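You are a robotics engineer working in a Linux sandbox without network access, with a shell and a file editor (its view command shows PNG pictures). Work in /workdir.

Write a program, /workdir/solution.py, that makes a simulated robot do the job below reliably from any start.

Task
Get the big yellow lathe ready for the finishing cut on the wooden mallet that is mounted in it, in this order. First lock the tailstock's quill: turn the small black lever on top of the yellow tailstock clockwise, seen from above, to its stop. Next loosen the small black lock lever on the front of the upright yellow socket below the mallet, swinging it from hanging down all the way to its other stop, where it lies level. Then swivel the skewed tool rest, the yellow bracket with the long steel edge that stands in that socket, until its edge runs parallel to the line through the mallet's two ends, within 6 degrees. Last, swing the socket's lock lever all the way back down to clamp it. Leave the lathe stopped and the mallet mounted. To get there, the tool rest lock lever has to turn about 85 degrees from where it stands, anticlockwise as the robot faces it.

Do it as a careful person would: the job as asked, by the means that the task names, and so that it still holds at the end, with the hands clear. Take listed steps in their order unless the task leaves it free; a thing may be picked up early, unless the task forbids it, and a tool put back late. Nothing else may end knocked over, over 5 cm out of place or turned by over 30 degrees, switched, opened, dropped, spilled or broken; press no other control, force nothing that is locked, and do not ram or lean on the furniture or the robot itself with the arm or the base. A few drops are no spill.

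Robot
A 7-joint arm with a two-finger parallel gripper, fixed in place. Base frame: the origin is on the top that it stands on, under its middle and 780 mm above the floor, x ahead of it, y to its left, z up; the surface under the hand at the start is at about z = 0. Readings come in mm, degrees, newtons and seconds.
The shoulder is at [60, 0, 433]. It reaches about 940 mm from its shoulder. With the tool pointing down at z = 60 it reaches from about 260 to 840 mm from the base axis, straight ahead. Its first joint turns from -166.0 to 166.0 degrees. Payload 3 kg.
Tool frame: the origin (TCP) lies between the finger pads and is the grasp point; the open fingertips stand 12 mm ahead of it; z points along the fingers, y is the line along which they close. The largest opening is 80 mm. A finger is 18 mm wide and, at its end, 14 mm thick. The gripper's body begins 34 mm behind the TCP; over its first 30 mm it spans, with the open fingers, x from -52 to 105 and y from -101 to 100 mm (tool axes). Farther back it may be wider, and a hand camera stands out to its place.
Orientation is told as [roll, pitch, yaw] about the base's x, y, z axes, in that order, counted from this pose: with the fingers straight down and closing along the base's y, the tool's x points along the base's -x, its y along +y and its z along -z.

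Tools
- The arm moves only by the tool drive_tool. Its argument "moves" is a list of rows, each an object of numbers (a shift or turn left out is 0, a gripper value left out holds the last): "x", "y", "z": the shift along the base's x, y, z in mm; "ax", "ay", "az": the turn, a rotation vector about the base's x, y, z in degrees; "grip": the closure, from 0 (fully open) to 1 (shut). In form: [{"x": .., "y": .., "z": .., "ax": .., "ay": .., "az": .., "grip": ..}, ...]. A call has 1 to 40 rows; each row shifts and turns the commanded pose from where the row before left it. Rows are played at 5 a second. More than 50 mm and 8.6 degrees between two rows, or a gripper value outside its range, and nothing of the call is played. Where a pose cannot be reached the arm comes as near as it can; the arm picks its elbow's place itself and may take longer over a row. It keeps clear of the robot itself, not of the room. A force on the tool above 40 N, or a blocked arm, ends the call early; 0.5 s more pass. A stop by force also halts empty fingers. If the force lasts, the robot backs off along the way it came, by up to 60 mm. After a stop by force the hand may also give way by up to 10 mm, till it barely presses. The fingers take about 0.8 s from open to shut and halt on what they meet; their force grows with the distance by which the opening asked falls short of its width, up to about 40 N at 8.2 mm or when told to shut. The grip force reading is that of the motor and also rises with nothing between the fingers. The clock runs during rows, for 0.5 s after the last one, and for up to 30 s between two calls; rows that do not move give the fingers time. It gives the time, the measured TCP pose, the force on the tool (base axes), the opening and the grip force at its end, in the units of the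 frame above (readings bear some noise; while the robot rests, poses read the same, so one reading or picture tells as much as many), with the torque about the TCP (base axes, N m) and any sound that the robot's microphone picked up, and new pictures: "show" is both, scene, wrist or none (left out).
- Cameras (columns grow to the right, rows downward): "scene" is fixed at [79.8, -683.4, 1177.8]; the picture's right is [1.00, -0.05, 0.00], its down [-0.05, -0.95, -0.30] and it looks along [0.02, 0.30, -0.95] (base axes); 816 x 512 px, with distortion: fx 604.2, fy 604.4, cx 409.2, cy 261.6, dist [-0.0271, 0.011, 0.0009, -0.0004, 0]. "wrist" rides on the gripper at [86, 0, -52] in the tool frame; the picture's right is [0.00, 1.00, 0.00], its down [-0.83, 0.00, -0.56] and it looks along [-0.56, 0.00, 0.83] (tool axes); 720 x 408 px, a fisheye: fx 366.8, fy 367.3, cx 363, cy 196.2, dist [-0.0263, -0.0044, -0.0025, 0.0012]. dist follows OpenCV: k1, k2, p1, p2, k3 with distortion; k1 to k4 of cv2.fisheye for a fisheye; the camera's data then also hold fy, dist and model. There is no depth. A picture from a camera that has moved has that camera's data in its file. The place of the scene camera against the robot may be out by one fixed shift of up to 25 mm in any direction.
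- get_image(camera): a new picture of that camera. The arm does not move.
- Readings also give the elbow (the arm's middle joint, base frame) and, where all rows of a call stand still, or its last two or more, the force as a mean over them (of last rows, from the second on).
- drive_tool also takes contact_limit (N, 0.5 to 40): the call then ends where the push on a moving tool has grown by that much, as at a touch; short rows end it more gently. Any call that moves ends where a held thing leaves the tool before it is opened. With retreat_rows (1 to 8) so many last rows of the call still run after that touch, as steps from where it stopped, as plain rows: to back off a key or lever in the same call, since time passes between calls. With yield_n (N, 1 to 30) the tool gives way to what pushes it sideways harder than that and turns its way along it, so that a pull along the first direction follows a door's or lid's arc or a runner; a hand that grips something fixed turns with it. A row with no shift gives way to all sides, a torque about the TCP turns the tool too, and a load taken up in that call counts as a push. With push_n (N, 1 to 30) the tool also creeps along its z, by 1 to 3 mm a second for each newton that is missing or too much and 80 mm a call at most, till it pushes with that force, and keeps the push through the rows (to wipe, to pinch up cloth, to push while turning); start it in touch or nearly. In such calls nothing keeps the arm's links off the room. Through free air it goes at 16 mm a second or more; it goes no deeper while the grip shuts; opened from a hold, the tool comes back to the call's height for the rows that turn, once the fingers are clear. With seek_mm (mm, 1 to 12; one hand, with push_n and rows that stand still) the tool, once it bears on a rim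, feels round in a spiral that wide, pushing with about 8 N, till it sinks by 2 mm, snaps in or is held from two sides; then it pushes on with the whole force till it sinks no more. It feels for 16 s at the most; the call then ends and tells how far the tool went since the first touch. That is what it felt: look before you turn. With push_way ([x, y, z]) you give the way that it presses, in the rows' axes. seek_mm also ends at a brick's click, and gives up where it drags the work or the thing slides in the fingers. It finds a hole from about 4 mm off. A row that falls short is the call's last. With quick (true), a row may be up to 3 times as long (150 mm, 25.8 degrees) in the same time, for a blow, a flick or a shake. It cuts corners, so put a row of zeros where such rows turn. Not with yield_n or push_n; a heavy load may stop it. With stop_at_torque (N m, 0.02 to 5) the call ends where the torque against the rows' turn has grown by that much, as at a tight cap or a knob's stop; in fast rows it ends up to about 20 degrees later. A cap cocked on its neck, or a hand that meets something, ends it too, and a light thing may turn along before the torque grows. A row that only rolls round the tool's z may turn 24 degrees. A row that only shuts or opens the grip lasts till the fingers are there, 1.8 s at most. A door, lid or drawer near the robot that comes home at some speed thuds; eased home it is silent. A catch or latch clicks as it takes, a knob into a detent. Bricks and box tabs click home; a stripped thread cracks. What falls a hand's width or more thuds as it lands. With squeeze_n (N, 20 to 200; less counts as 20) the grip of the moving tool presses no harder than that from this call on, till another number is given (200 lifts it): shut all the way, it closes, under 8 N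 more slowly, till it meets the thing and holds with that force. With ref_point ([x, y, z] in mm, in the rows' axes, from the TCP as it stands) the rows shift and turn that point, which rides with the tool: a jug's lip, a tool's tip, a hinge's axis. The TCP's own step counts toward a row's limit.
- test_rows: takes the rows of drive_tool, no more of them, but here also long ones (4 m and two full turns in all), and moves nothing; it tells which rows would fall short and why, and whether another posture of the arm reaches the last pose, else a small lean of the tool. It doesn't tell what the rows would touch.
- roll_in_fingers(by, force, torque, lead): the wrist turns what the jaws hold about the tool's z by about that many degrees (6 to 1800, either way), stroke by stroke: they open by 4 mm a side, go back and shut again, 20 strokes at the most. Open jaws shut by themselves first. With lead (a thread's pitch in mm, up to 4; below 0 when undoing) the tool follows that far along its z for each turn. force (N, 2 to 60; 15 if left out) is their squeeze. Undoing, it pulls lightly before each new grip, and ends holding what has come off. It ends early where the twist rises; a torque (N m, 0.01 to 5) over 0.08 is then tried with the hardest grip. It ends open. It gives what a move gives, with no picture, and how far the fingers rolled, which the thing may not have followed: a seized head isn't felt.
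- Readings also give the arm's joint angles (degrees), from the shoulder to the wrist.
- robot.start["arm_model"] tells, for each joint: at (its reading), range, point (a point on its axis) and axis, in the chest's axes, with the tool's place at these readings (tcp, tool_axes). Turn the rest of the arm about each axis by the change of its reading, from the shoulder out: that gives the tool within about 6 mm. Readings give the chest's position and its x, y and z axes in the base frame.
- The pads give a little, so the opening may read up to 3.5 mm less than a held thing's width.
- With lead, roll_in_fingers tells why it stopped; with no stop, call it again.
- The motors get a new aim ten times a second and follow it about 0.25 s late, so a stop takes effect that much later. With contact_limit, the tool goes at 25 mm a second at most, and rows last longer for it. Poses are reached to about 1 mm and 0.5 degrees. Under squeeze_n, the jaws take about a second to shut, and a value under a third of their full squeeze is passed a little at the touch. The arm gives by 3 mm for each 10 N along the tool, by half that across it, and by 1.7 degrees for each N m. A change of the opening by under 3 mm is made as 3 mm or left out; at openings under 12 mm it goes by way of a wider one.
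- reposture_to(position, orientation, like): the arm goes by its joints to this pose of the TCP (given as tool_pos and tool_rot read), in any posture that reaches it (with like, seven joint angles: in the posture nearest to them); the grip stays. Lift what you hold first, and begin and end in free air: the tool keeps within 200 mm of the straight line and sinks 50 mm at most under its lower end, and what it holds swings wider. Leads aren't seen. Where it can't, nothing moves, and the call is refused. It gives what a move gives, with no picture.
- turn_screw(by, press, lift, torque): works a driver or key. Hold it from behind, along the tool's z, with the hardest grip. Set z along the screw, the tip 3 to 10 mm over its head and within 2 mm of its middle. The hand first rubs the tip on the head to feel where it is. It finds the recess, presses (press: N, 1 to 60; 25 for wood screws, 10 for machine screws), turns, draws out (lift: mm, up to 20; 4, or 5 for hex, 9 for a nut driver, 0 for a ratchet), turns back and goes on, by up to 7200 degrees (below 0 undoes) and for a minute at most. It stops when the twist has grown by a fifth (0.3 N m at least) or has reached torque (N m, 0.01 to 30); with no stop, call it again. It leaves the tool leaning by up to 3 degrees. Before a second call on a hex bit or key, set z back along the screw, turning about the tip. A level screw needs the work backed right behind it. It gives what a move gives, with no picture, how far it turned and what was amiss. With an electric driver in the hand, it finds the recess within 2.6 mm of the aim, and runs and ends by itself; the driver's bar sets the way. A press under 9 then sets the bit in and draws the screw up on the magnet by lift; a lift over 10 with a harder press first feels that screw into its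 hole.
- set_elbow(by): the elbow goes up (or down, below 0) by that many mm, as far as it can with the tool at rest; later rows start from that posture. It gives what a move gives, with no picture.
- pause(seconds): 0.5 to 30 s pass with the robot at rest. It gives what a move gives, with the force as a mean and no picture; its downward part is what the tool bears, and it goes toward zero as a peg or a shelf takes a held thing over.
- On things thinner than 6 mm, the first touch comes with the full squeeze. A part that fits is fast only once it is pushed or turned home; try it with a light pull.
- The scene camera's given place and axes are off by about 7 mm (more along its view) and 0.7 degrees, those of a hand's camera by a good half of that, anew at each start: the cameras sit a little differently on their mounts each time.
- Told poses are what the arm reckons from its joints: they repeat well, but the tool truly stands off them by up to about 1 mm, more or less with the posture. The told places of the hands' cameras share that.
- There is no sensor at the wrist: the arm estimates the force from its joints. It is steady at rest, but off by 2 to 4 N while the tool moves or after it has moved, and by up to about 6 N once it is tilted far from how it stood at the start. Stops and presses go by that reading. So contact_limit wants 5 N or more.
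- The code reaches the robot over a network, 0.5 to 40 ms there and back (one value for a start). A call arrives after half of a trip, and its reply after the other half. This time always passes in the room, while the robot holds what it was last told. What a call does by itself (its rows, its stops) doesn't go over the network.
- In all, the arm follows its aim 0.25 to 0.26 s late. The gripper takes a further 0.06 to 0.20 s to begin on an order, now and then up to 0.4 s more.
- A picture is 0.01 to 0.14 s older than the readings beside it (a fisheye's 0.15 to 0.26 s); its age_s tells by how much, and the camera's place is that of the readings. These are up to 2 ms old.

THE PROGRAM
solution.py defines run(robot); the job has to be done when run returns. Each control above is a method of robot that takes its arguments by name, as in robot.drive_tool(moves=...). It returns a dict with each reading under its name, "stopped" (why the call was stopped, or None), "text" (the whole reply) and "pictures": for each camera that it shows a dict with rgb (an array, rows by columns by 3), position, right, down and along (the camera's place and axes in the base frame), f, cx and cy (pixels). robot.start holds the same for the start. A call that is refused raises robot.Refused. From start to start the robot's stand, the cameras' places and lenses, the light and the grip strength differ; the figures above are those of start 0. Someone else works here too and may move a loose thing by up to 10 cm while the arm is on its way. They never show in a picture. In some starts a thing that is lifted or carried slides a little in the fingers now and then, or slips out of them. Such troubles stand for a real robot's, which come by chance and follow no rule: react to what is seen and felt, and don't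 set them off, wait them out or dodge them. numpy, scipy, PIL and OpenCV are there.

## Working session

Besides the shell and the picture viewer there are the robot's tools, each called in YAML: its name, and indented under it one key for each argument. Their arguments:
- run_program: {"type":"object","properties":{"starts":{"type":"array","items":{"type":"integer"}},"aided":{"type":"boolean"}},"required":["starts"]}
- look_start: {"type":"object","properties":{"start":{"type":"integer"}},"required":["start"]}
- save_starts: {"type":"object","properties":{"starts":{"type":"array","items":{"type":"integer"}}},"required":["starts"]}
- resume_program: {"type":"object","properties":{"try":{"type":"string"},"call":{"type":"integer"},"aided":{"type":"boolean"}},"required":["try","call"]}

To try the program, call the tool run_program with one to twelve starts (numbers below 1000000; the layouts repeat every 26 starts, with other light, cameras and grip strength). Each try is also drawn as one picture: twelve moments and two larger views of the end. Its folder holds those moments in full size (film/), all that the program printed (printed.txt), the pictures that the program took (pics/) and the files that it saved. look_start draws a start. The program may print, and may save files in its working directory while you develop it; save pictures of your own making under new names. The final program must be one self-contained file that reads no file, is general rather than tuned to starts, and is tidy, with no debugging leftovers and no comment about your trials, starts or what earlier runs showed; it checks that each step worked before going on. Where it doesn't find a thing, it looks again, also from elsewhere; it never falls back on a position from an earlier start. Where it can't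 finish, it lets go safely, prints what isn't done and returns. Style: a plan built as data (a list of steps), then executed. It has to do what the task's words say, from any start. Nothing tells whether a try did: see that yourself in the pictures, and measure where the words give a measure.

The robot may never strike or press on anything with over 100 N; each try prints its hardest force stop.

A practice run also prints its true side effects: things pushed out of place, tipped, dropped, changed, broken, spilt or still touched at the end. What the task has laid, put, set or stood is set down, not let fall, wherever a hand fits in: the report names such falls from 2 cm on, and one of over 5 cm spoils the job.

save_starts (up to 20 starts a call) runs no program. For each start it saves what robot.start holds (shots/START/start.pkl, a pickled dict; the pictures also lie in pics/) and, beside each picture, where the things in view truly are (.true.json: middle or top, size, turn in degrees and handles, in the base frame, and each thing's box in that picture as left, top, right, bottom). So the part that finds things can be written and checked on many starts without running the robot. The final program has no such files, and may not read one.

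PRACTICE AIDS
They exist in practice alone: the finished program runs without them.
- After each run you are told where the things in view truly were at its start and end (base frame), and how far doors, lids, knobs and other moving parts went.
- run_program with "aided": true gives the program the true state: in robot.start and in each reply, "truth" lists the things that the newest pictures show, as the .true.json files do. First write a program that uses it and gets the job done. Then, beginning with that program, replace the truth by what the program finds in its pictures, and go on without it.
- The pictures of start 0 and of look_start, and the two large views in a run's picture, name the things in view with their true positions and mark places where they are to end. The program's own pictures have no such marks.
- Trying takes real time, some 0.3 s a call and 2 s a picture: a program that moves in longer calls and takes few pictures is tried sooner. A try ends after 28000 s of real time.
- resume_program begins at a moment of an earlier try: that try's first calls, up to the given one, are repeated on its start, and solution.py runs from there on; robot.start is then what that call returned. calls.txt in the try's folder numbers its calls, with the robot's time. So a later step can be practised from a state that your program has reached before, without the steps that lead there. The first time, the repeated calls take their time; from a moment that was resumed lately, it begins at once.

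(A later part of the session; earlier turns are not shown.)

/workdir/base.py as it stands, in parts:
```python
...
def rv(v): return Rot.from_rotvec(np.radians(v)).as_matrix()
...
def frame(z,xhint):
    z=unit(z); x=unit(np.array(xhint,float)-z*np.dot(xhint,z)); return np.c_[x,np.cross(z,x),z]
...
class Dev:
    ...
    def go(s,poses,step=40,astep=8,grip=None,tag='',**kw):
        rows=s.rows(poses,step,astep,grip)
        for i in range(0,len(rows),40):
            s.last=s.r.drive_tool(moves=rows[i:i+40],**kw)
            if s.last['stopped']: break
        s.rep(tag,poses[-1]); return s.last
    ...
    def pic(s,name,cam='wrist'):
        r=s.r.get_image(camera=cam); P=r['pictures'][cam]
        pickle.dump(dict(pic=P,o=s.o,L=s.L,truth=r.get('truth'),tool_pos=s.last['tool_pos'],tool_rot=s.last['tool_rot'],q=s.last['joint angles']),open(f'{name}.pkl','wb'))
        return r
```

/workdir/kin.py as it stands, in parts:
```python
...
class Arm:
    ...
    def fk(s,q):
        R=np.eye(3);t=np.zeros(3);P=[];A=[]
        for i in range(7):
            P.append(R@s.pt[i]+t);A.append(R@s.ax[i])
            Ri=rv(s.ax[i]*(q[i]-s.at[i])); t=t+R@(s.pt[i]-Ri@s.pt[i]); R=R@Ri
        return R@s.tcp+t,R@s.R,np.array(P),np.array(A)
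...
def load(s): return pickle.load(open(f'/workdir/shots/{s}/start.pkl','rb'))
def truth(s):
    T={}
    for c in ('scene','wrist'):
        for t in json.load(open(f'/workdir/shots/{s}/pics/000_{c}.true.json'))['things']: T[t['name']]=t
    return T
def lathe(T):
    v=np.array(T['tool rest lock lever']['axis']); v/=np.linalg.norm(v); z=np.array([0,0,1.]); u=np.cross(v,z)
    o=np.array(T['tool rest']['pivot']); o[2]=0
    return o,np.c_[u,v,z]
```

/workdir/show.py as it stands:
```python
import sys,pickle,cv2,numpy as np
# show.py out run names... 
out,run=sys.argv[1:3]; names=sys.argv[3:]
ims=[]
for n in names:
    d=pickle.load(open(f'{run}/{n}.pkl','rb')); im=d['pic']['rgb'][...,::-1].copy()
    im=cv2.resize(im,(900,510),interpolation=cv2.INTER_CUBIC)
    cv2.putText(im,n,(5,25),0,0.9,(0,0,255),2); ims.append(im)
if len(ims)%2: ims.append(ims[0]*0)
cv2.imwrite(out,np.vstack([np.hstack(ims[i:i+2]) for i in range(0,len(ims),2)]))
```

View /workdir/v/a.png

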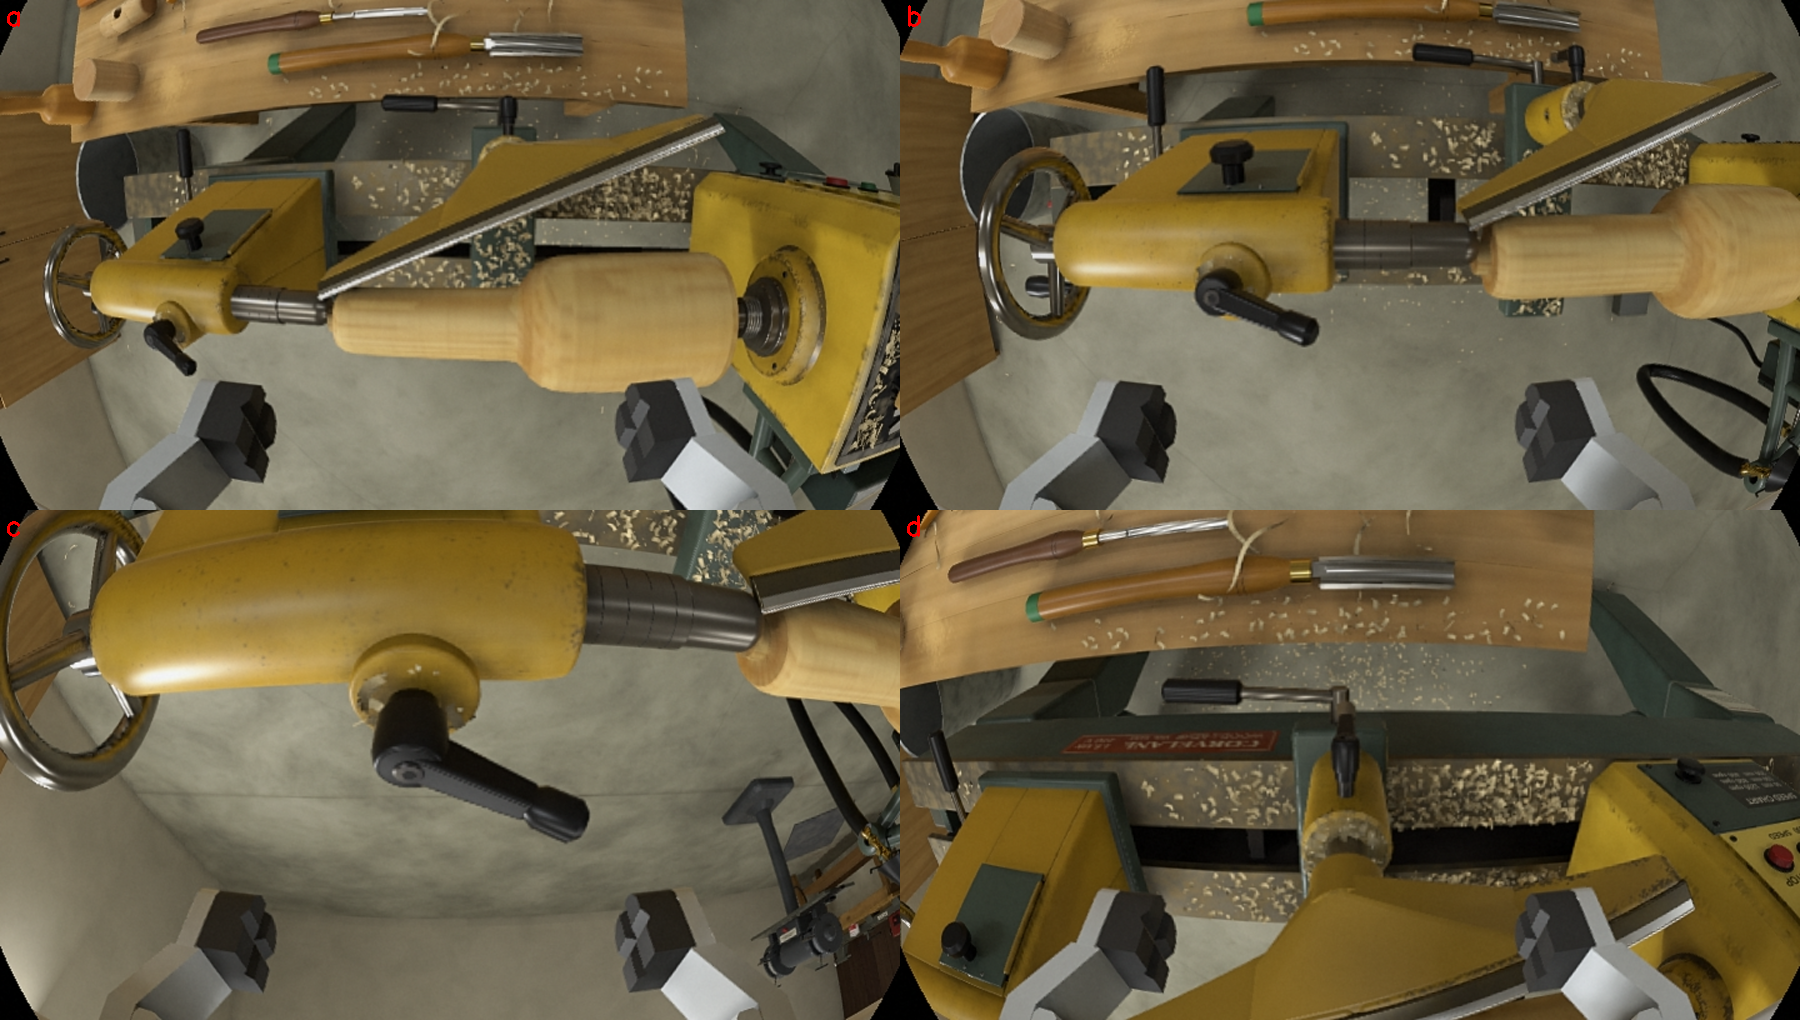

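View /workdir/v/b.png

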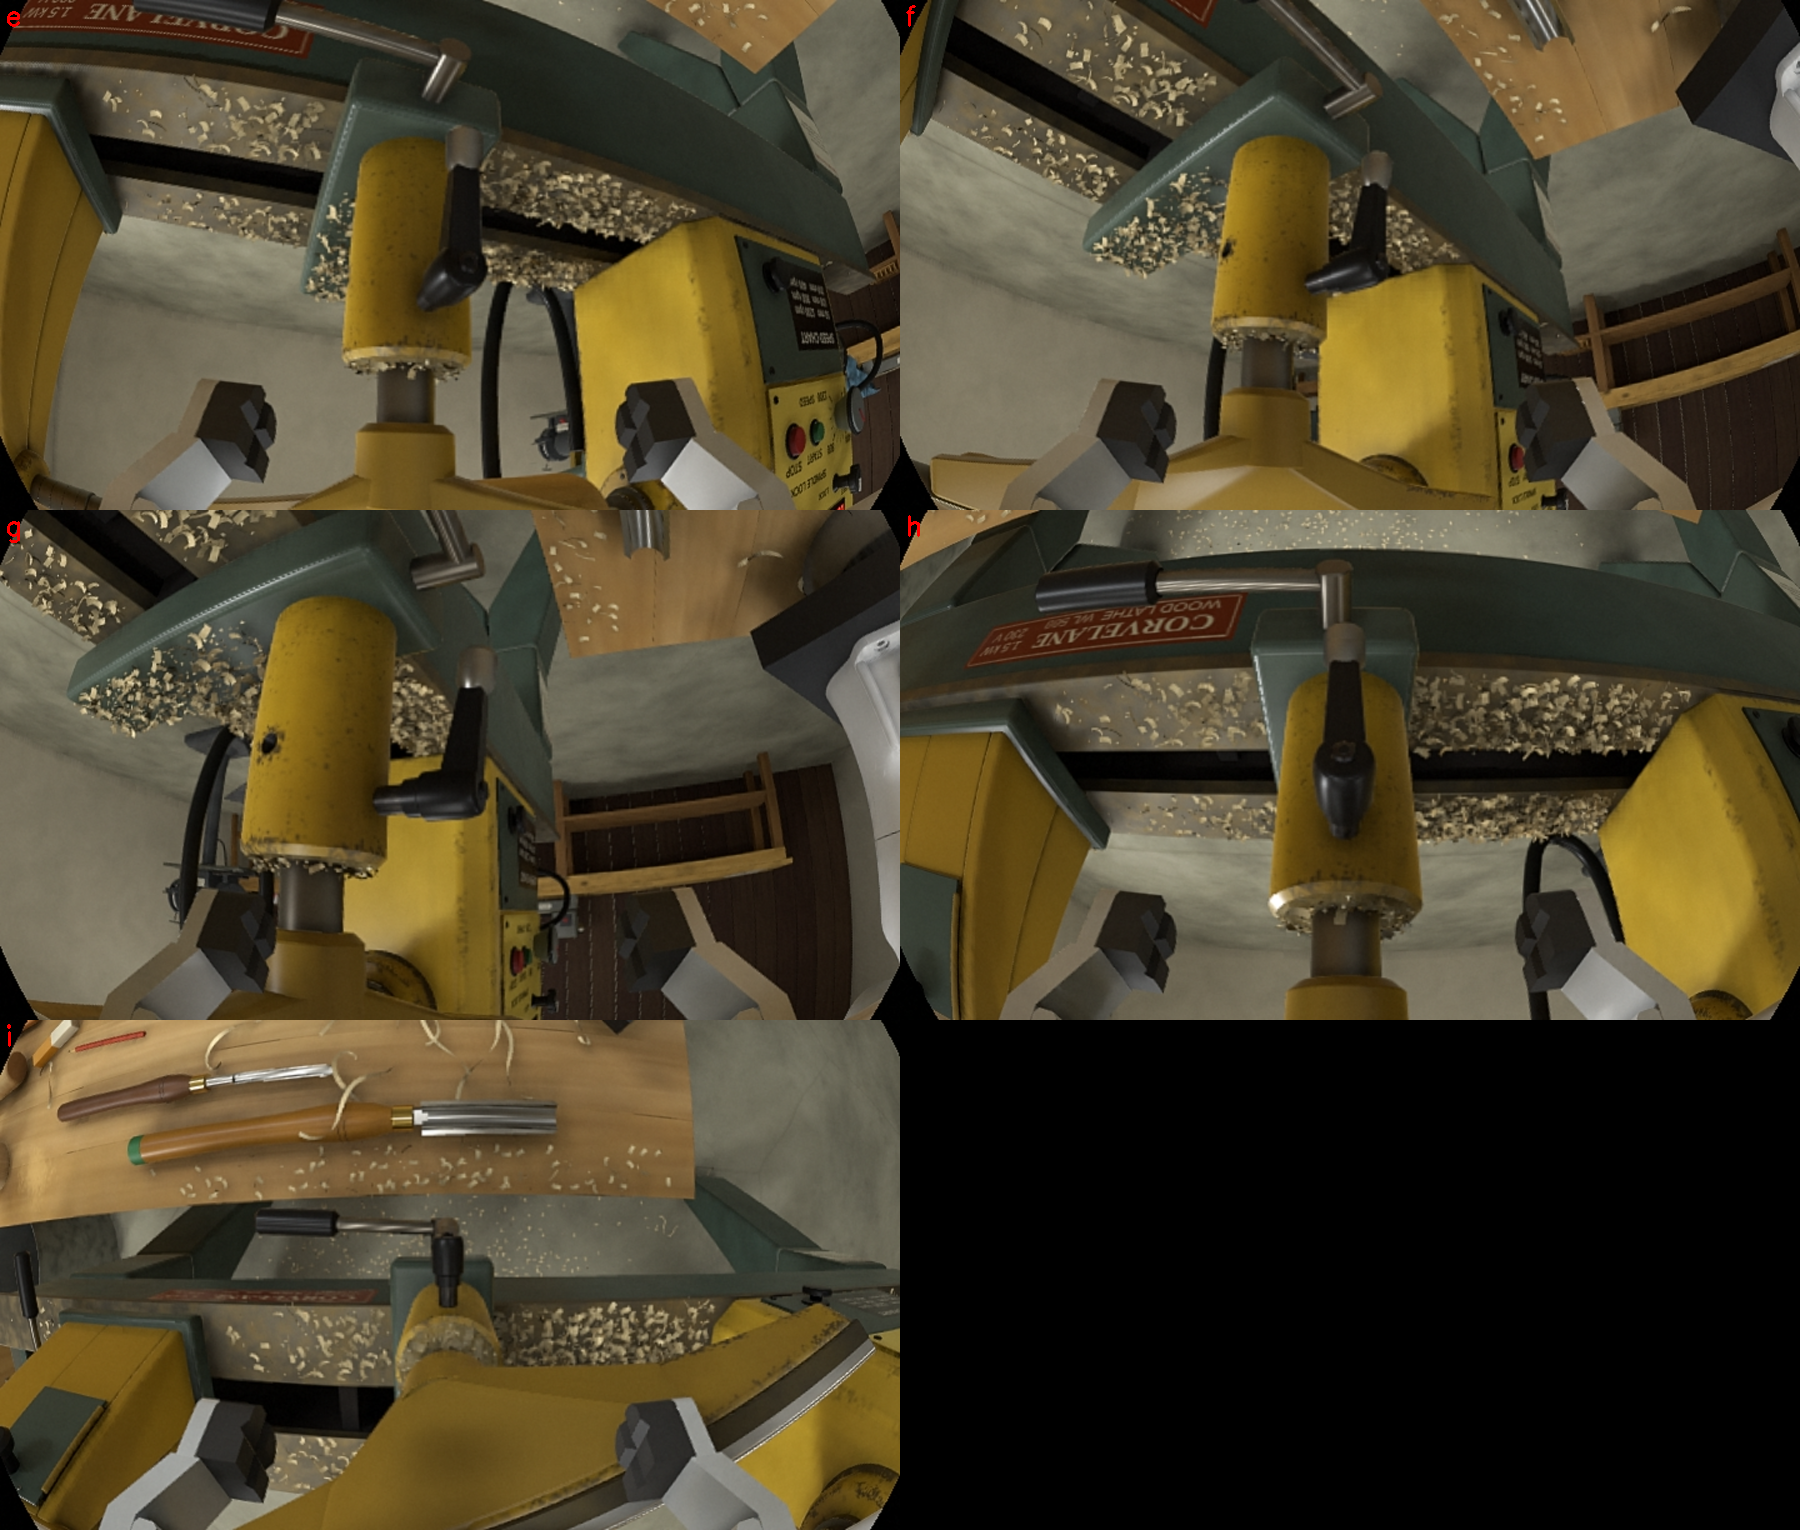

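```bash
cd /workdir; cat > cam.py <<'E'
import numpy as np,cv2,pickle
def proj(P,X):
    d=np.asarray(X,float)-P['position']; x=d@P['right']; y=d@P['down']; z=d@P['along']; k=P['dist']
    if P['model']=='fisheye':
        r=np.hypot(x,y)+1e-9; t=np.arctan2(r,z); t2=t*t; s=t*(1+t2*(k[0]+t2*(k[1]+t2*(k[2]+t2*k[3]))))/r
        a,b=x*s,y*s
    else:
        x=x/z;y=y/z;r2=x*x+y*y;s=1+r2*(k[0]+r2*(k[1]+r2*k[4]))
        a=x*s+2*k[2]*x*y+k[3]*(r2+2*x*x); b=y*s+k[2]*(r2+2*y*y)+2*k[3]*x*y
    return np.stack([P['f']*a+P['cx'],P['fy']*b+P['cy']],-1)
def ray(P,px):
    px=np.asarray(px,float).reshape(-1,1,2); K=np.array([[P['f'],0,P['cx']],[0,P['fy'],P['cy']],[0,0,1]])
    n=(cv2.fisheye.undistortPoints(px,K,np.array(P['dist'])) if P['model']=='fisheye' else cv2.undistortPoints(px,K,np.array(P['dist']))).reshape(-1,2)
    d=n[:,:1]*P['right']+n[:,1:]*P['down']+P['along']; return d/np.linalg.norm(d,axis=1)[:,None]
def inlathe(d):
    P=dict(d['pic']); L=d['L']; P['position']=L.T@(np.array(P['position'])-d['o'])
    for k in('right','down','along'): P[k]=L.T@np.array(P[k])
    return P
def ld(f): return inlathe(pickle.load(open(f,'rb')))
def rect(P,org,ea,eb,ar,br,s=4,grid=10,gamma=0.6):
    a=np.arange(ar[0],ar[1],1/s); b=np.arange(br[1],br[0],-1/s)
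    X=np.array(org,float)+a[None,:,None]*np.array(ea)+b[:,None,None]*np.array(eb)
    m=proj(P,X).astype(np.float32); im=cv2.remap(P['rgb'][...,::-1].copy(),m[...,0],m[...,1],cv2.INTER_CUBIC)
    im=(255*(im/255.)**gamma).astype(np.uint8); ov=im.copy()
    for g in range(int(np.ceil(ar[0]/grid))*grid,ar[1],grid):
        x=int((g-ar[0])*s); cv2.line(ov,(x,0),(x,9999),(255,255,0),1)
    for g in range(int(np.ceil(br[0]/grid))*grid,br[1],grid):
        y=int((br[1]-g)*s); cv2.line(ov,(0,y),(9999,y),(255,255,0),1)
    im=cv2.addWeighted(im,.75,ov,.25,0)
    for g in range(int(np.ceil(ar[0]/grid/2))*grid*2,ar[1],grid*2): cv2.putText(im,str(g),(int((g-ar[0])*s)-8,12),0,.4,(0,0,255),1)
    for g in range(int(np.ceil(br[0]/grid/2))*grid*2,br[1],grid*2): cv2.putText(im,str(g),(0,int((br[1]-g)*s)+4),0,.4,(0,0,255),1)
    return im
E
python3 - <<'E'
from cam import *
R='runs/003_start1/'
g=ld(R+'g.pkl');h=ld(R+'h.pkl');f=ld(R+'f.pkl');c=ld(R+'c.pkl');b=ld(R+'b.pkl');a=ld(R+'a.pkl')
i1=rect(g,(0,0,0),(0,1,0),(0,0,1),(-40,100),(110,300))
i2=rect(h,(0,64,0),(1,0,0),(0,0,1),(-70,70),(110,300))
t=np.radians(-15)
i3=rect(c,(-284,-123.6,0),(np.cos(t),np.sin(t),0),(0,0,1),(-40,100),(365,460))
i4=rect(b,(0,0,420),(1,0,0),(0,1,0),(-330,-190),(-170,-75))
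cv2.imwrite('v/a.png',np.hstack([i1,i2,np.vstack([i3,i4])]))
E
```

```text
(no output)
```

View /workdir/v/a.png

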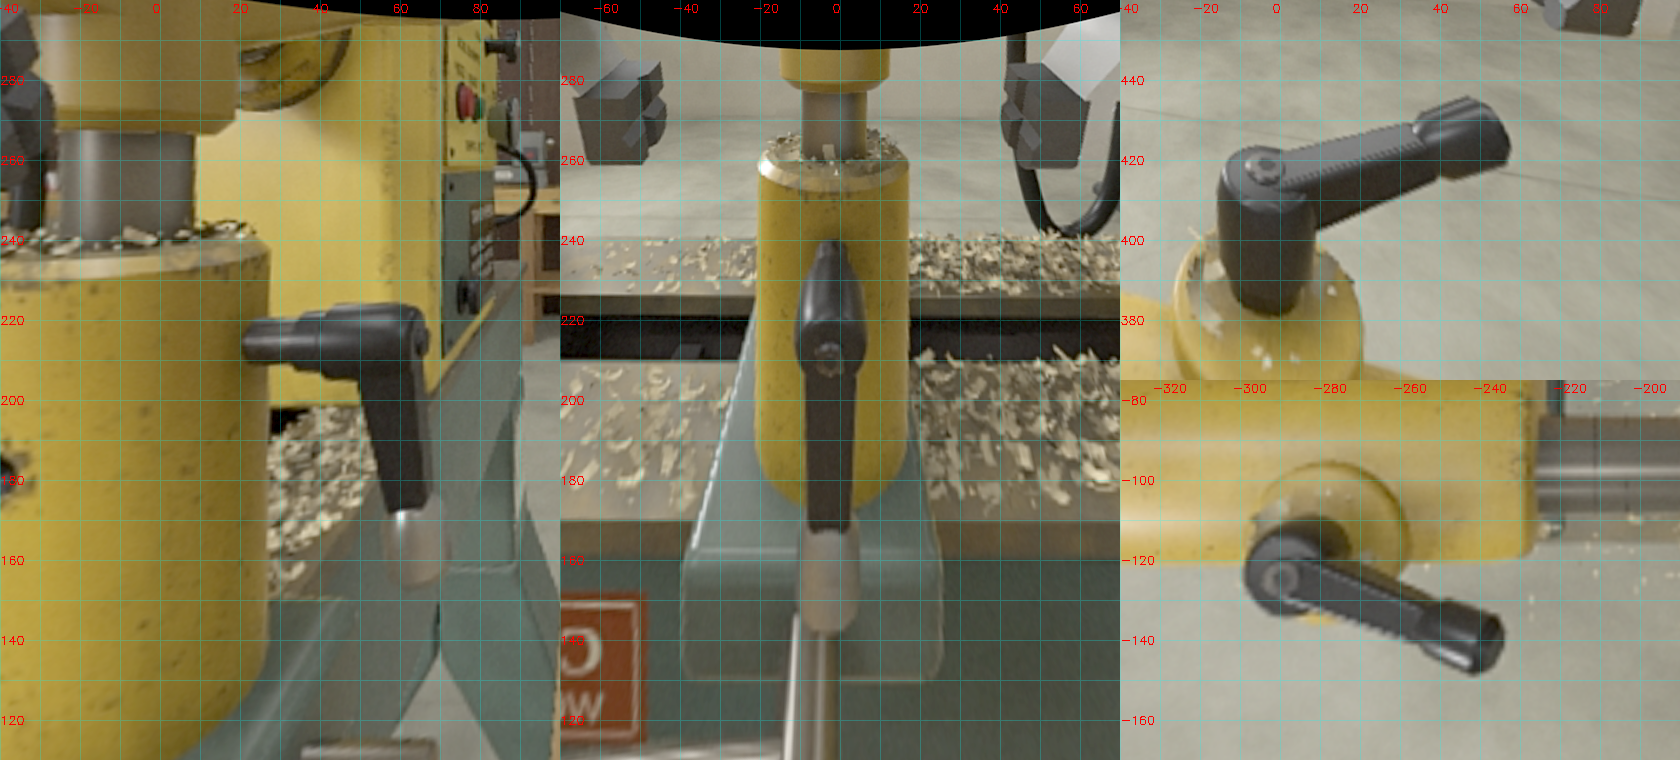

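```bash
cd /workdir; cat > aik.py <<'E'
import numpy as np
from base import *
S=np.array([60,0,432.8]); LIM=np.array([[-164,164],[-99,99],[-164,164],[6,174],[-164,164],[-33,179],[-209,119.]])
def aik(p,R,q7=np.arange(-208,119,3.)):
    """all postures (n,7), and E (elbow), W"""
    c,s=np.cos(np.radians(q7))[:,None],np.sin(np.radians(q7))[:,None]
    x6=c*R[:,0]-s*R[:,1]; y6=s*R[:,0]+c*R[:,1]; z6=R[:,2]
    W=p-207*z6+88*x6; w=W-S; d=np.linalg.norm(w,axis=1)
    a,b=np.hypot(82.5,316),np.hypot(82.5,384); off=np.arctan2(82.5,316)+np.arctan2(82.5,384)
    with np.errstate(invalid='ignore'):
        q4=np.arccos((d*d-a*a-b*b)/(2*a*b))+off
        wx=82.5*np.cos(q4)-316*np.sin(q4)-82.5; wz=82.5*np.sin(q4)+316*np.cos(q4)+384
        A=(w*x6).sum(1); B=w@z6
        out=[]
        for sg in(1,-1):
            # z4 = cos(q6) z6 - sin(q6) x6
            q6=np.arctan2(-A,B)+sg*np.arccos(wz/np.hypot(A,B))
            z4=np.cos(q6)[:,None]*z6-np.sin(q6)[:,None]*x6
            x4=(w-wz[:,None]*z4)/wx[:,None]; y4=np.cross(z4,x4)
            q5=np.arctan2(-(y6*x4).sum(1),(y6*y4).sum(1))
            z3=np.cos(q4)[:,None]*z4-np.sin(q4)[:,None]*x4; x3=np.cos(q4)[:,None]*x4+np.sin(q4)[:,None]*z4
            for s2 in(1,-1):
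                q2=s2*np.arccos(z3[:,2]); q1=np.arctan2(s2*z3[:,1],s2*z3[:,0]); q3=np.arctan2(s2*y4[:,2],-s2*x3[:,2])
                q=np.degrees(np.c_[q1,q2,q3,q4,q5,(q6+np.pi/2)%(2*np.pi)-np.pi/2,np.radians(q7)])
                out.append(np.c_[q,S+316*z3+82.5*x3,W])
    o=np.vstack(out); o=o[np.isfinite(o).all(1)]
    return o
def margin(q): return np.minimum(q[:,:7]-LIM[:,0],LIM[:,1]-q[:,:7]).min(1)
E
python3 - <<'E'
from kin import *
from aik import *
d=load(1);a=Arm(d)
p,R,_,_=a.fk([-51, -22, -37, 168, 42, 21, -102])
o=aik(p,R); o=o[margin(o)>0]; print(o[::6].round())
PL={s:lathe(truth(s)) for s in (0,1,2,13,23)}
# best joint margin for peg orientations
def ori(tilt,yaw,roll=0):
    # tilt from vertical toward the front, yaw about z (positive: wrist to -u)
    R=frame((0,-np.sin(np.radians(tilt)),-np.cos(np.radians(tilt))),(0,1,-.001))
    return rv([0,0,yaw])@R@rv([0,0,roll])
for s,(o,L) in PL.items():
  print('start',s)
  for tilt in (20,30,40,50,60,70,80,90):
    row=[]
    for yaw in range(-75,76,15):
        R=ori(tilt,yaw); m=[]
        for p in ((18,62,168),(-22,62,170),(-48,62,196)):
            q=aik(o+L@np.array(p),L@R); q=q[np.abs(q[:,2])<100]
            m.append(margin(q).max() if len(q) else -99)
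        row.append(int(min(m)))
    print(tilt,row)
E
```

```text
[[  14.   82. -101.  163.  102.  104. -124.  381.   -5.  491.   89. -267.  482.]
 [-162.   17.   60.  141. -147.  -29.   71.  -44. -108.  723.  -36. -383.  442.]
 [  20.  -16. -123.  141. -145.  -30.   68.  -38. -109.  725.  -39. -380.  440.]
 [  11.  -23. -110.  139. -161.  -27.   86.  -69. -105.  714.  -20. -395.  453.]
 [ 128.   22.  145.  168.   43.   21. -103.  -10.   13.  751.   71. -245.  467.]
 [ 142.   29.  124.  170.   17.   16.  -85.  -69.   16.  732.   50. -234.  453.]
 [ 147.   34.  111.  170.   -9.   16.  -67. -111.   19.  710.   26. -230.  440.]
 [ 152.   42.  100.  169.  -36.   19.  -49. -155.   24.  678.    2. -236.  428.]
 [ 155.   58.   91.  165.  -62.   32.  -31. -217.   39.  601.  -21. -249.  419.]
 [-104.  -18.   19.  165.   66.   35. -118.   92.   16.  757.   84. -260.  478.]
 [ -49.  -23.  -40.  168.   39.   20. -100.  -23.   13.  748.   67. -243.  465.]
 [ -37.  -30.  -58.  170.   13.   16.  -82.  -77.   16.  729.   46. -233.  451.]
 [ -32.  -35.  -71.  170.  -14.   16.  -64. -118.   20.  706.   22. -231.  437.]
 [ -28.  -44.  -82.  168.  -40.   20.  -46. -163.   25.  670.   -2. -237.  426.]
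 [ -25.  -64.  -90.  165.  -67.   36.  -28. -231.   43.  574.  -24. -252.  418.]]
start 0
20 [20, 22, 20, 20, 21, 18, 15, 16, 14, 16, 18]
30 [22, 18, 14, 13, 15, 16, 15, 16, 14, 18, 22]
40 [21, 14, 9, 6, 9, 13, 12, 13, 15, 21, 26]
50 [20, 12, -1, -12, 6, 10, 11, 12, 17, 24, 30]
60 [21, 12, -6, 0, 4, 9, 11, 14, 20, 28, 33]
70 [18, 15, 8, 7, 7, 7, 11, 16, 23, 31, 37]
80 [13, 14, 11, 9, 8, 9, 14, 20, 28, 34, 41]
90 [15, 13, 12, 9, 9, 11, 17, 24, 31, 37, 43]
start 1
20 [19, 21, 27, 27, 23, 21, 21, 19, 20, 23, 26]
30 [27, 25, 21, 19, 20, 23, 21, 18, 20, 24, 28]
40 [28, 22, 16, 11, 14, 19, 21, 18, 21, 26, 32]
50 [28, 19, 5, -5, 3, 16, 18, 19, 23, 28, 35]
60 [26, 18, 0, -8, 4, 13, 16, 19, 24, 32, 38]
70 [18, 21, 8, 3, 8, 12, 16, 20, 28, 35, 42]
80 [19, 19, 16, 12, 10, 12, 18, 23, 31, 38, 46]
90 [22, 18, 17, 14, 12, 14, 20, 27, 34, 40, 46]
start 2
20 [17, 20, 25, 24, 23, 21, 17, 18, 16, 18, 21]
30 [21, 25, 20, 17, 17, 19, 18, 18, 16, 19, 23]
40 [22, 22, 16, 11, 9, 14, 18, 17, 16, 20, 26]
50 [19, 19, 10, -4, -6, 11, 15, 16, 17, 23, 29]
60 [16, 20, 9, -12, -1, 9, 13, 15, 19, 25, 33]
70 [17, 20, 14, 5, 7, 7, 12, 16, 21, 29, 36]
80 [17, 16, 16, 11, 7, 7, 13, 18, 25, 33, 40]
90 [20, 17, 15, 12, 10, 10, 15, 21, 28, 36, 43]
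start 13
20 [14, 20, 22, 20, 20, 21, 21, 14, 14, 14, 16]
30 [17, 13, 17, 10, 10, 14, 17, 19, 14, 14, 17]
40 [12, 12, 13, 6, 6, 8, 14, 20, 14, 15, 19]
50 [13, 11, 11, 1, -10, 2, 13, 20, 14, 16, 23]
60 [12, 9, 6, -1, -2, 4, 9, 17, 13, 18, 26]
70 [13, 9, 5, 4, 8, 12, 15, 13, 15, 22, 30]
80 [15, 10, 6, 6, 10, 9, 8, 13, 18, 26, 33]
90 [19, 13, 9, 8, 6, 5, 10, 16, 22, 29, 37]
start 23
20 [18, 16, 14, 12, 10, 10, 11, 14, 14, 9, 8]
30 [17, 13, 9, 6, 4, 4, 6, 11, 15, 7, 8]
40 [14, 12, 6, 1, -2, -1, 3, 9, 13, 7, 8]
50 [9, 12, 5, -1, -9, -2, 4, 11, 10, 9, 11]
60 [9, 14, 7, 1, 0, 3, 8, 14, 6, 7, 15]
70 [7, 8, 11, 6, 5, 6, 11, 12, 9, 11, 20]
80 [9, 8, 8, 7, 5, 2, 8, 6, 10, 16, 23]
90 [14, 7, 5, 2, 1, 3, 5, 8, 14, 20, 27]
```

```bash
cd /workdir; python3 - <<'E'
from cam import *
R='runs/003_start1/'
a=ld(R+'a.pkl');b=ld(R+'b.pkl');i=ld(R+'i.pkl');e=ld(R+'e.pkl')
i1=rect(a,(0,0,350),(1,0,0),(0,1,0),(-520,320),(-200,100),s=2,grid=20,gamma=.8)
i2=rect(b,(0,0,350),(1,0,0),(0,1,0),(-520,320),(-200,100),s=2,grid=20,gamma=.8)
cv2.imwrite('v/a.png',np.vstack([i1,i2]))
E
```

```text
(no output)
```

View /workdir/v/a.png

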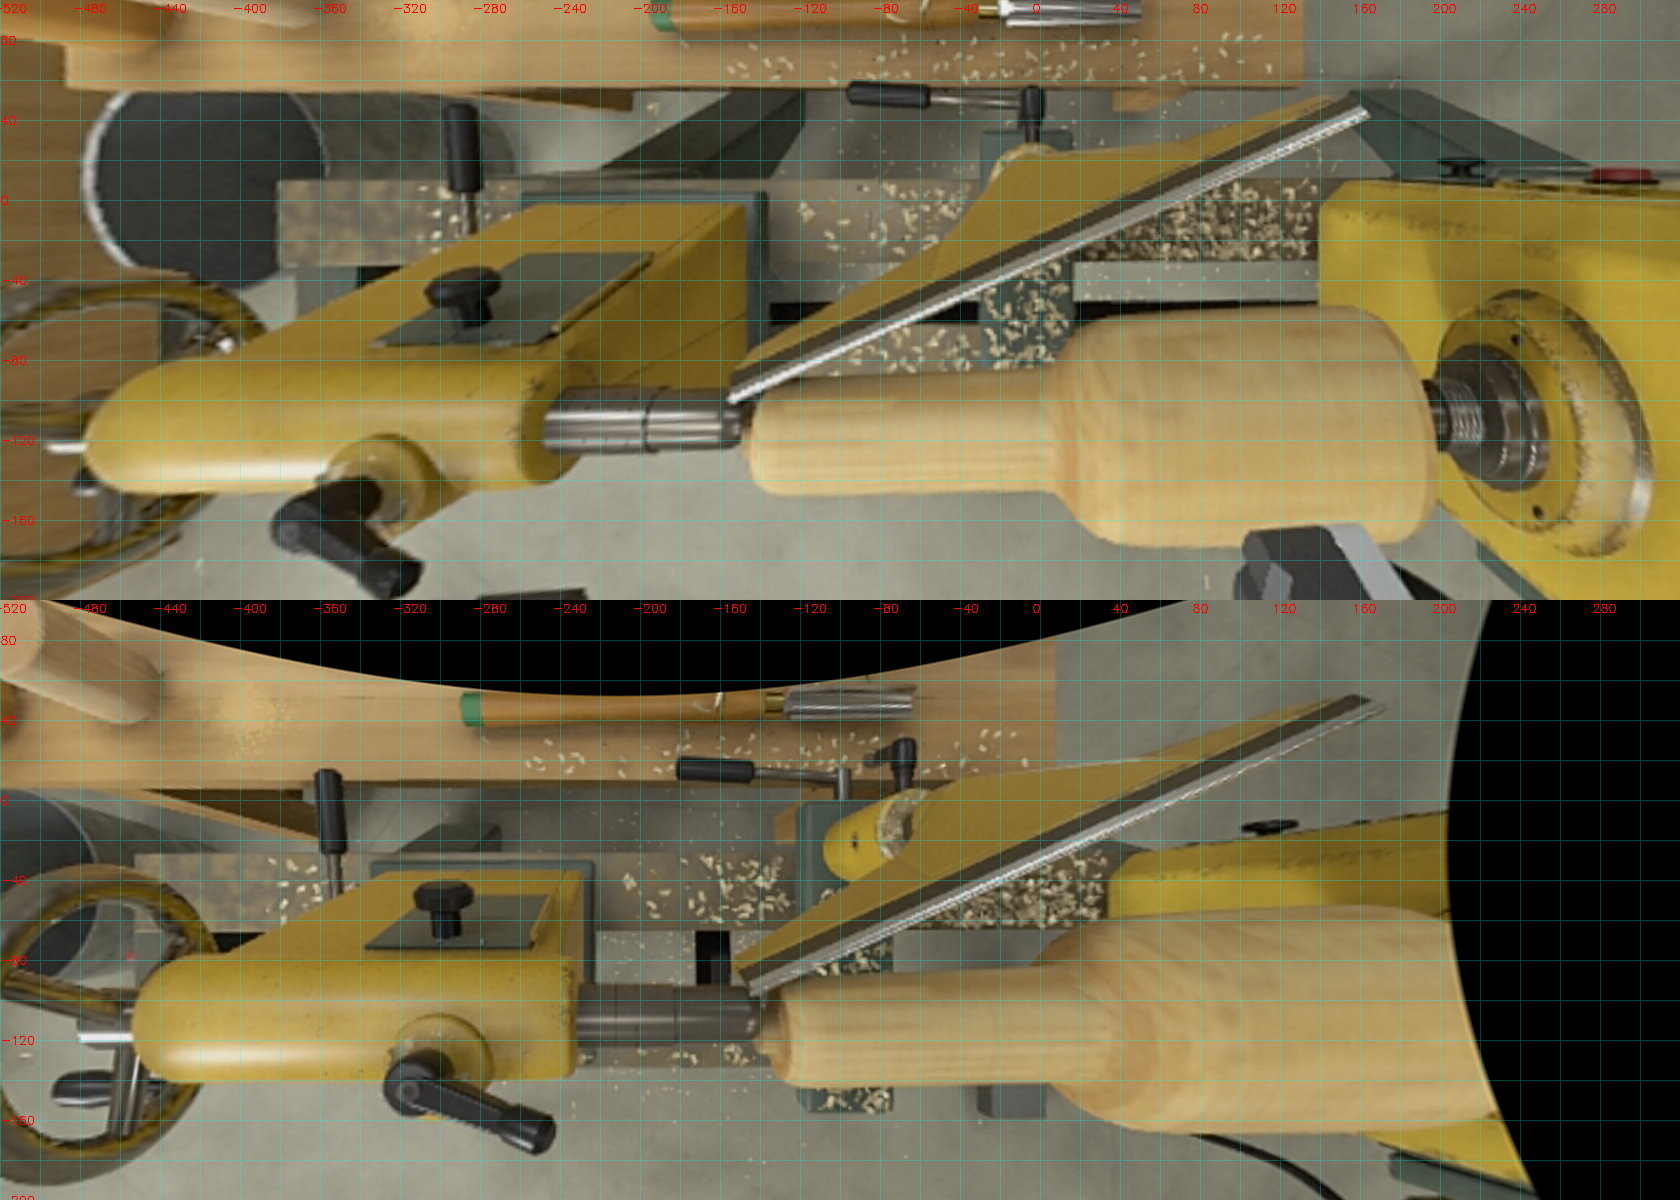

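```bash
cd /workdir; cat > ex2.py <<'E'
def ori(tilt,yaw,roll=0):
    R=frame((0,-np.sin(np.radians(tilt)),-np.cos(np.radians(tilt))),(0,1,-.001))
    return rv([0,0,yaw])@R@rv([0,0,roll])
def run(robot):
    D=Dev(robot)
    Q=np.array([-284,-123.6,0]); R=ori(0,0)
    def qp(a,r=48,z=418): return Q+[r*np.cos(np.radians(a)),r*np.sin(np.radians(a)),z]
    D.go([(qp(20,z=520),R)],grip=1,tag='above')
    D.go([(qp(20),R)],tag='down',contact_limit=12)
    for a in list(range(10,-60,-10))+list(range(-60,-84,-3)):
        D.go([(qp(a),R)],tag=f'a{a}',contact_limit=15)
        if D.last['stopped']: print(D.last['text']); break
    D.pic('q')
    D.go([(qp(a+15),R),(qp(a+15,z=520),R)],tag='up')
    D.go([((-100,120,520),R)],tag='front')
    R=ori(60,30)
    def lp(a,r=48,v=60): return np.array([-r*np.sin(np.radians(a)),v,215-r*np.cos(np.radians(a))])
    D.go([((-40,130,300),R),(lp(-45)-50*R[:,2],R)],tag='pre')
    D.last=robot.pause(seconds=.5);D.pic('l0')
    D.go([(lp(-45),R)],tag='in',contact_limit=12)
    D.last=robot.pause(seconds=.5);D.pic('l1')
    for a in list(range(-40,50,10))+list(range(50,80,3)):
        D.go([(lp(a),R)],tag=f'a{a}',contact_limit=20)
        if D.last['stopped']: print(D.last['text']); break
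    D.pic('l2')
    D.go([(lp(a-15),R),(lp(a-15)-50*R[:,2],R)],tag='out')
    D.last=robot.pause(seconds=.5);D.pic('l3')
E
cat base.py ex2.py > solution.py
```

```text
(no output)
```

run_program:
  starts: [1]
  aided: true

```text
start 1: the program ran to its end; ended at 32 s after 28 calls; force stops 1, the hardest at 40 N; side effects: rest lock is still touched; picture: runs/004_start1/film.png
truly, at the start (base frame, mm): quill lock lever middle [105.0, -699.0, 410.0], turned to 80.0 degrees (shut 0.0, open 90.0); tool rest lock lever middle [167.0, -376.0, 201.0], turned to 0.0 degrees (shut 0.0, open 90.0); tool rest middle [221.0, -420.0, 318.0], turned to 19.7 degrees (shut -25.0, open 25.0); mallet blank middle [303.0, -481.0, 349.0], turned 42.0 degrees; live centre middle [170.0, -607.0, 350.0], turned to 0.0 degrees (shut 0.0, open 360.0); wire brush middle [524.0, -231.0, 480.0], turned -106.0 degrees; small spanner middle [557.0, -273.0, 470.0], turned -120.0 degrees; direction knob middle [431.0, -160.0, 407.0], turned to -30.0 degrees (shut -30.0, open 30.0); tailstock quill middle [110.0, -668.0, 350.0], slid to -0.2 (shut -40.0, open 40.0); headstock mat middle [549.0, -219.0, 467.0], turned -135.0 degrees; indexing bar middle [509.0, -156.0, 475.0], turned -135.0 degrees
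truly, at the end (base frame, mm): quill lock lever middle [103.0, -715.0, 410.0], turned to 0.0 degrees (shut 0.0, open 90.0); tool rest lock lever middle [166.0, -375.0, 201.0], turned to 0.1 degrees (shut 0.0, open 90.0); tool rest middle [220.0, -420.0, 318.0], turned to 19.1 degrees (shut -25.0, open 25.0); tool rest post middle [208.0, -417.0, 213.0], slid to 0.1 (shut -24.0, open 25.0); banjo lock lever middle [95.0, -431.0, 115.0], turned to -0.0 degrees (shut 0.0, open 50.0); tool rest banjo middle [256.0, -471.0, 131.0], slid to 1.3 (shut -30.0, open 70.0); mallet blank middle [302.0, -480.0, 349.0], turned -6.0 degrees; roughing gouge middle [-3.0, -393.0, 19.0], turned 46.0 degrees; live centre middle [170.0, -607.0, 350.0], turned to -0.1 degrees (shut 0.0, open 360.0); belt cover hand nut middle [438.0, -167.0, 152.0], turned to -0.0 degrees (shut 0.0, open 360.0); stop button middle [436.0, -178.0, 305.0], slid to -0.0 (shut 0.0, open 4.0); tailstock quill middle [110.0, -668.0, 350.0], slid to -0.2 (shut -40.0, open 40.0); tailstock door middle [39.0, -668.0, 292.0], turned to -0.0 degrees (shut 0.0, open 100.0); start button middle [473.0, -141.0, 305.0], slid to -0.0 (shut 0.0, open 4.0); direction knob middle [431.0, -160.0, 407.0], turned to -30.0 degrees (shut -30.0, open 30.0); tailstock middle [51.0, -721.0, 203.0], slid to 0.1 (shut -160.0, open 200.0)
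truly, parts that move: quill lock lever turns from 0 (shut) to 90 (open) degrees: 80 at the start, -0 to 80 on the way, 0 at the end; tool rest lock lever turns from 0 (shut) to 90 (open) degrees: 0 at the start, 0 to 0.1 on the way, 0.1 at the end; tool rest turns from -25 (shut) to 25 (open) degrees: 19.7 at the start, 19.1 to 19.7 on the way, 19.1 at the end; live centre turns from 0 (shut) to 360 (open) degrees: 0 at the start, -0.2 to 0 on the way, -0.1 at the end; direction knob turns from -30 (shut) to 30 (open) degrees: -30 at the start, -30 to -30 on the way, -30 at the end; tailstock quill slides from -40 (shut) to 40 (open) mm: -0.2 at the start, -0.2 to -0.2 on the way, -0.2 at the end; tailstock door turns from 0 (shut) to 100 (open) degrees: -0 at the start, -0 to -0 on the way, -0 at the end; tailstock hand wheel turns from -3600 (shut) to 3600 (open) degrees: -14.1 at the start, -14.1 to -14.1 on the way, -14.1 at the end
t angles: [-74.8, 35.0, -12.8, 70.9, 7.6, 74.8, -42.4]
elbow: [107.1, -243.1, 646.1]
joints allow a turn about the tool's z of: [170.0, -180.0]
chest position: [0.0, -0.0, 432.8]
chest axes: [[1.0, 0.0, 0.0], [0.0, 1.0, -0.0001], [0.0, 0.0001, 1.0]]
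stopped in row 1: the force on the tool changed by as much as was asked; the commanded pose now lies on the row's line, as far along as the tool got
up t 18.6 p [-258.  -163.1  518.4] err [-0.2  0.7 -1.6] [0.3 0.1 0.1] F [-1.1 -1.4 -2.1] M [0.23, -0.12, -0.12] w 0.0 21.2 q [-76, 35, -13, 56, 7, 90, -42] None [-0.0, 0.0, 19.3] []
front t 21.1 p [-99.6 120.3 519.8] err [ 0.4  0.3 -0.2] [-0.  -0.3 -0.3] F [-0.6 -1.4 -0.2] M [0.13, -0.07, 0.01] w 0.0 21.3 q [-74, -29, -15, 134, -7, 75, -39] None [-0.0, 0.0, 19.3] []
pre t 24.2 p [ 12.3  97.7 206.7] err [0.  0.2 0.6] [-0.   0.  -0.2] F [-2.  -2.5  0.4] M [0.13, 0.13, 0.38] w 0.0 20.8 q [-4, -43, -101, 164, 61, 20, -153] None [-0.0, 0.0, 19.3] []
in t 27.6 p [ 27.7  71.1 188.1] err [-6.2 11.1  7. ] [-0.1  0.2 -0.3] F [-0.2  0.5 -0.2] M [-0.19, -0.11, 0.25] w 0.0 20.8 q [4, -53, -105, 161, 66, 10, -159] stopped in row 2: the force on the tool changed by as much as was asked; the commanded pose now lies on the row's line, as far along as the tool got [-0.0, 0.0, 19.2] []
a-40 t 29.8 p [ 28.   70.7 187.5] err [-2.9 10.7  9.3] [-0.2  0.3 -0.5] F [ 1.1 -0.1  2.1] M [-0.11, 0.17, 0.02] w 0.0 20.8 q [4, -54, -105, 161, 67, 9, -160] stopped in row 1: the force on the tool changed by as much as was asked; the commanded pose now lies on the row's line, as far along as the tool got [0.0, 0.0, 19.2] []
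time: 29.8
tool_pos: [177.8, -347.2, 187.5]
tool_rot: [-0.7, -60.0, -14.9]
ft_force: [0.9, 0.7, 2.1]
moment: [-0.2, 0.04, 0.02]
gripper_width: 0.0
gripper_force: 20.8
joint angles: [4.3, -54.0, -104.8, 160.6, 66.8, 9.2, -159.6]
elbow: [-200.9, -100.0, 602.0]
joints allow a turn about the tool's z of: [280.0, -150.0]
chest position: [0.0, -0.0, 432.8]
chest axes: [[1.0, 0.0, 0.0], [0.0, 1.0, 0.0], [0.0, 0.0, 1.0]]
stopped in row 1: the force on the tool changed by as much as was asked; the commanded pose now lies on the row's line, as far along as the tool got
out t 30.7 p [ 33.6  68.9 187.8] err [ 15.9 -28.6 -24.7] [-0.2  0.1 -0.6] F [1.9 2.2 2.8] M [-0.01, 0.28, -0.07] w 0.0 0.2 q [5, -56, -105, 161, 68, 8, -160] stopped in row 3: the force on the tool passed its limit at 40 N (the readings are from after the stop); the commanded pose is now the measured one [-0.0, 0.1, 19.1] []
```

```bash
cd /workdir; head -22 runs/004_start1/printed.txt | cut -c1-220; python3 show.py v/a.png runs/004_start1 q l0 l1 l3
```

```text
above t 2.4 p [-238.4 -107.6  519.4] err [ 0.5 -0.4 -0.6] [ 0.  0. -0.] F [-3.3 -1.  -1.7] M [0.27, -0.18, -0.03] w 0.0 21.0 q [-72, 20, -16, 79, 6, 82, -43] None [80.0, 0.0, 19.7] []
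down t 6.9 p [-238.4 -107.1  417.9] err [ 0.5  0.1 -0.1] [0.  0.  0.1] F [-1.4  0.   1.7] M [0.02, -0.11, -0.02] w 0.0 20.7 q [-74, 22, -14, 92, 5, 67, -44] None [80.0, 0.0, 19.7] []
a10 t 7.8 p [-236.7 -115.4  418.1] err [-0.  -0.1  0.1] [ 0.  0. -0.] F [-2.5 -0.2 -1. ] M [0.06, -0.15, 0.05] w 0.0 20.9 q [-73, 22, -14, 90, 6, 68, -43] None [80.0, 0.0, 19.7] []
a0 t 8.7 p [-237.  -120.   418.1] err [-1.   3.6  0.1] [ 0.   0.  -0.3] F [-0.1 11.5 -0.4] M [-0.25, -0.08, -0.19] w 0.0 20.8 q [-73, 23, -14, 89, 6, 68, -42] None [76.8, 0.0, 19.7] []
a-10 t 9.7 p [-236.  -134.4  418.7] err [ 0.8 -2.5  0.7] [ 0.   0.  -0.1] F [-3.   2.8  1.1] M [0.05, -0.19, -0.03] w 0.0 20.9 q [-73, 25, -13, 86, 6, 69, -42] None [56.2, 0.0, 19.6] []
a-20 t 10.4 p [-239.2 -138.8  418.6] err [-0.3  1.2  0.6] [-0.1  0.  -0.2] F [-0.7  7.8  2.4] M [-0.12, -0.13, -0.15] w 0.0 21.6 q [-73, 26, -13, 84, 6, 70, -42] None [48.2, 0.0, 19.6] []
a-30 t 11.3 p [-244.7 -144.9  418.5] err [-2.3  2.7  0.5] [-0.2  0.1 -0.2] F [-2.  12.7  4.2] M [-0.21, 0.01, -0.26] w 0.0 20.8 q [-73, 28, -13, 82, 7, 71, -42] None [36.0, 0.0, 19.5] []
a-40 t 12.2 p [-242.9 -158.7  416.2] err [ 4.3 -4.3 -1.8] [0.2 0.  0.7] F [2.7 3.7 1.7] M [-0.0, 0.04, 0.14] w 0.0 20.7 q [-73, 30, -13, 78, 7, 72, -42] None [23.7, 0.0, 19.5] []
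a-50 t 13.2 p [-252.3 -162.2  417.8] err [ 0.9 -1.8 -0.2] [0.1 0.  0.3] F [ 3.7 -0.4  0.5] M [0.22, -0.05, 0.15] w 0.0 21.4 q [-74, 32, -13, 75, 7, 73, -42] None [13.1, 0.0, 19.5] []
a-60 t 14.0 p [-260.5 -164.   418.7] err [-0.5  1.1  0.7] [ 0.   0.1 -0.1] F [2.9 1.2 2.9] M [0.08, -0.13, 0.05] w 0.0 20.7 q [-74, 34, -13, 73, 7, 74, -42] None [4.1, 0.0, 19.4] []
a-63 t 14.8 p [-263.5 -165.9  418.8] err [-1.3  0.5  0.8] [-0.2 -0.2 -0.1] F [0.4 3.  3.1] M [0.01, -0.25, 0.01] w 0.0 21.0 q [-75, 34, -13, 72, 8, 75, -42] None [0.6, 0.0, 19.4] []
a-66 t 15.5 p [-264.  -167.7  418.8] err [ 0.5 -0.2  0.8] [-0.1 -0.1 -0.1] F [5.1 5.7 4.4] M [-0.15, -0.11, -0.12] w 0.0 20.9 q [-75, 35, -13, 71, 8, 75, -42] None [-0.0, 0.0, 19.3] []
a-69 t 16.2 p [-264.2 -168.9  419.1] err [ 2.6 -0.4  1.1] [ 0.  0. -0.] F [11.7  8.   5.8] M [-0.18, 0.08, -0.07] w 0.0 21.2 q [-75, 35, -13, 70, 8, 75, -42] None [-0.0, 0.0, 19.3] []
a-72 t 17.2 p [-264.  -168.9  418.7] err [5.2 0.3 0.7] [-0.2  0.2  0.1] F [2.8 1.5 1.7] M [0.04, -0.09, -0.08] w 0.0 21.1 q [-75, 35, -13, 71, 8, 75, -42] stopped in row 1: the force on the tool changed by as much as was
time: 17.2
tool_pos: [140.8, -723.1, 418.7]
tool_rot: [-0.2, -0.2, -44.9]
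ft_force: [0.9, 3.0, 1.7]
moment: [0.09, -0.04, -0.08]
gripper_width: 0.0
gripper_force: 21.1
joint angles: [-74.8, 35.0, -12.8, 70.9, 7.6, 74.8, -42.4]
```

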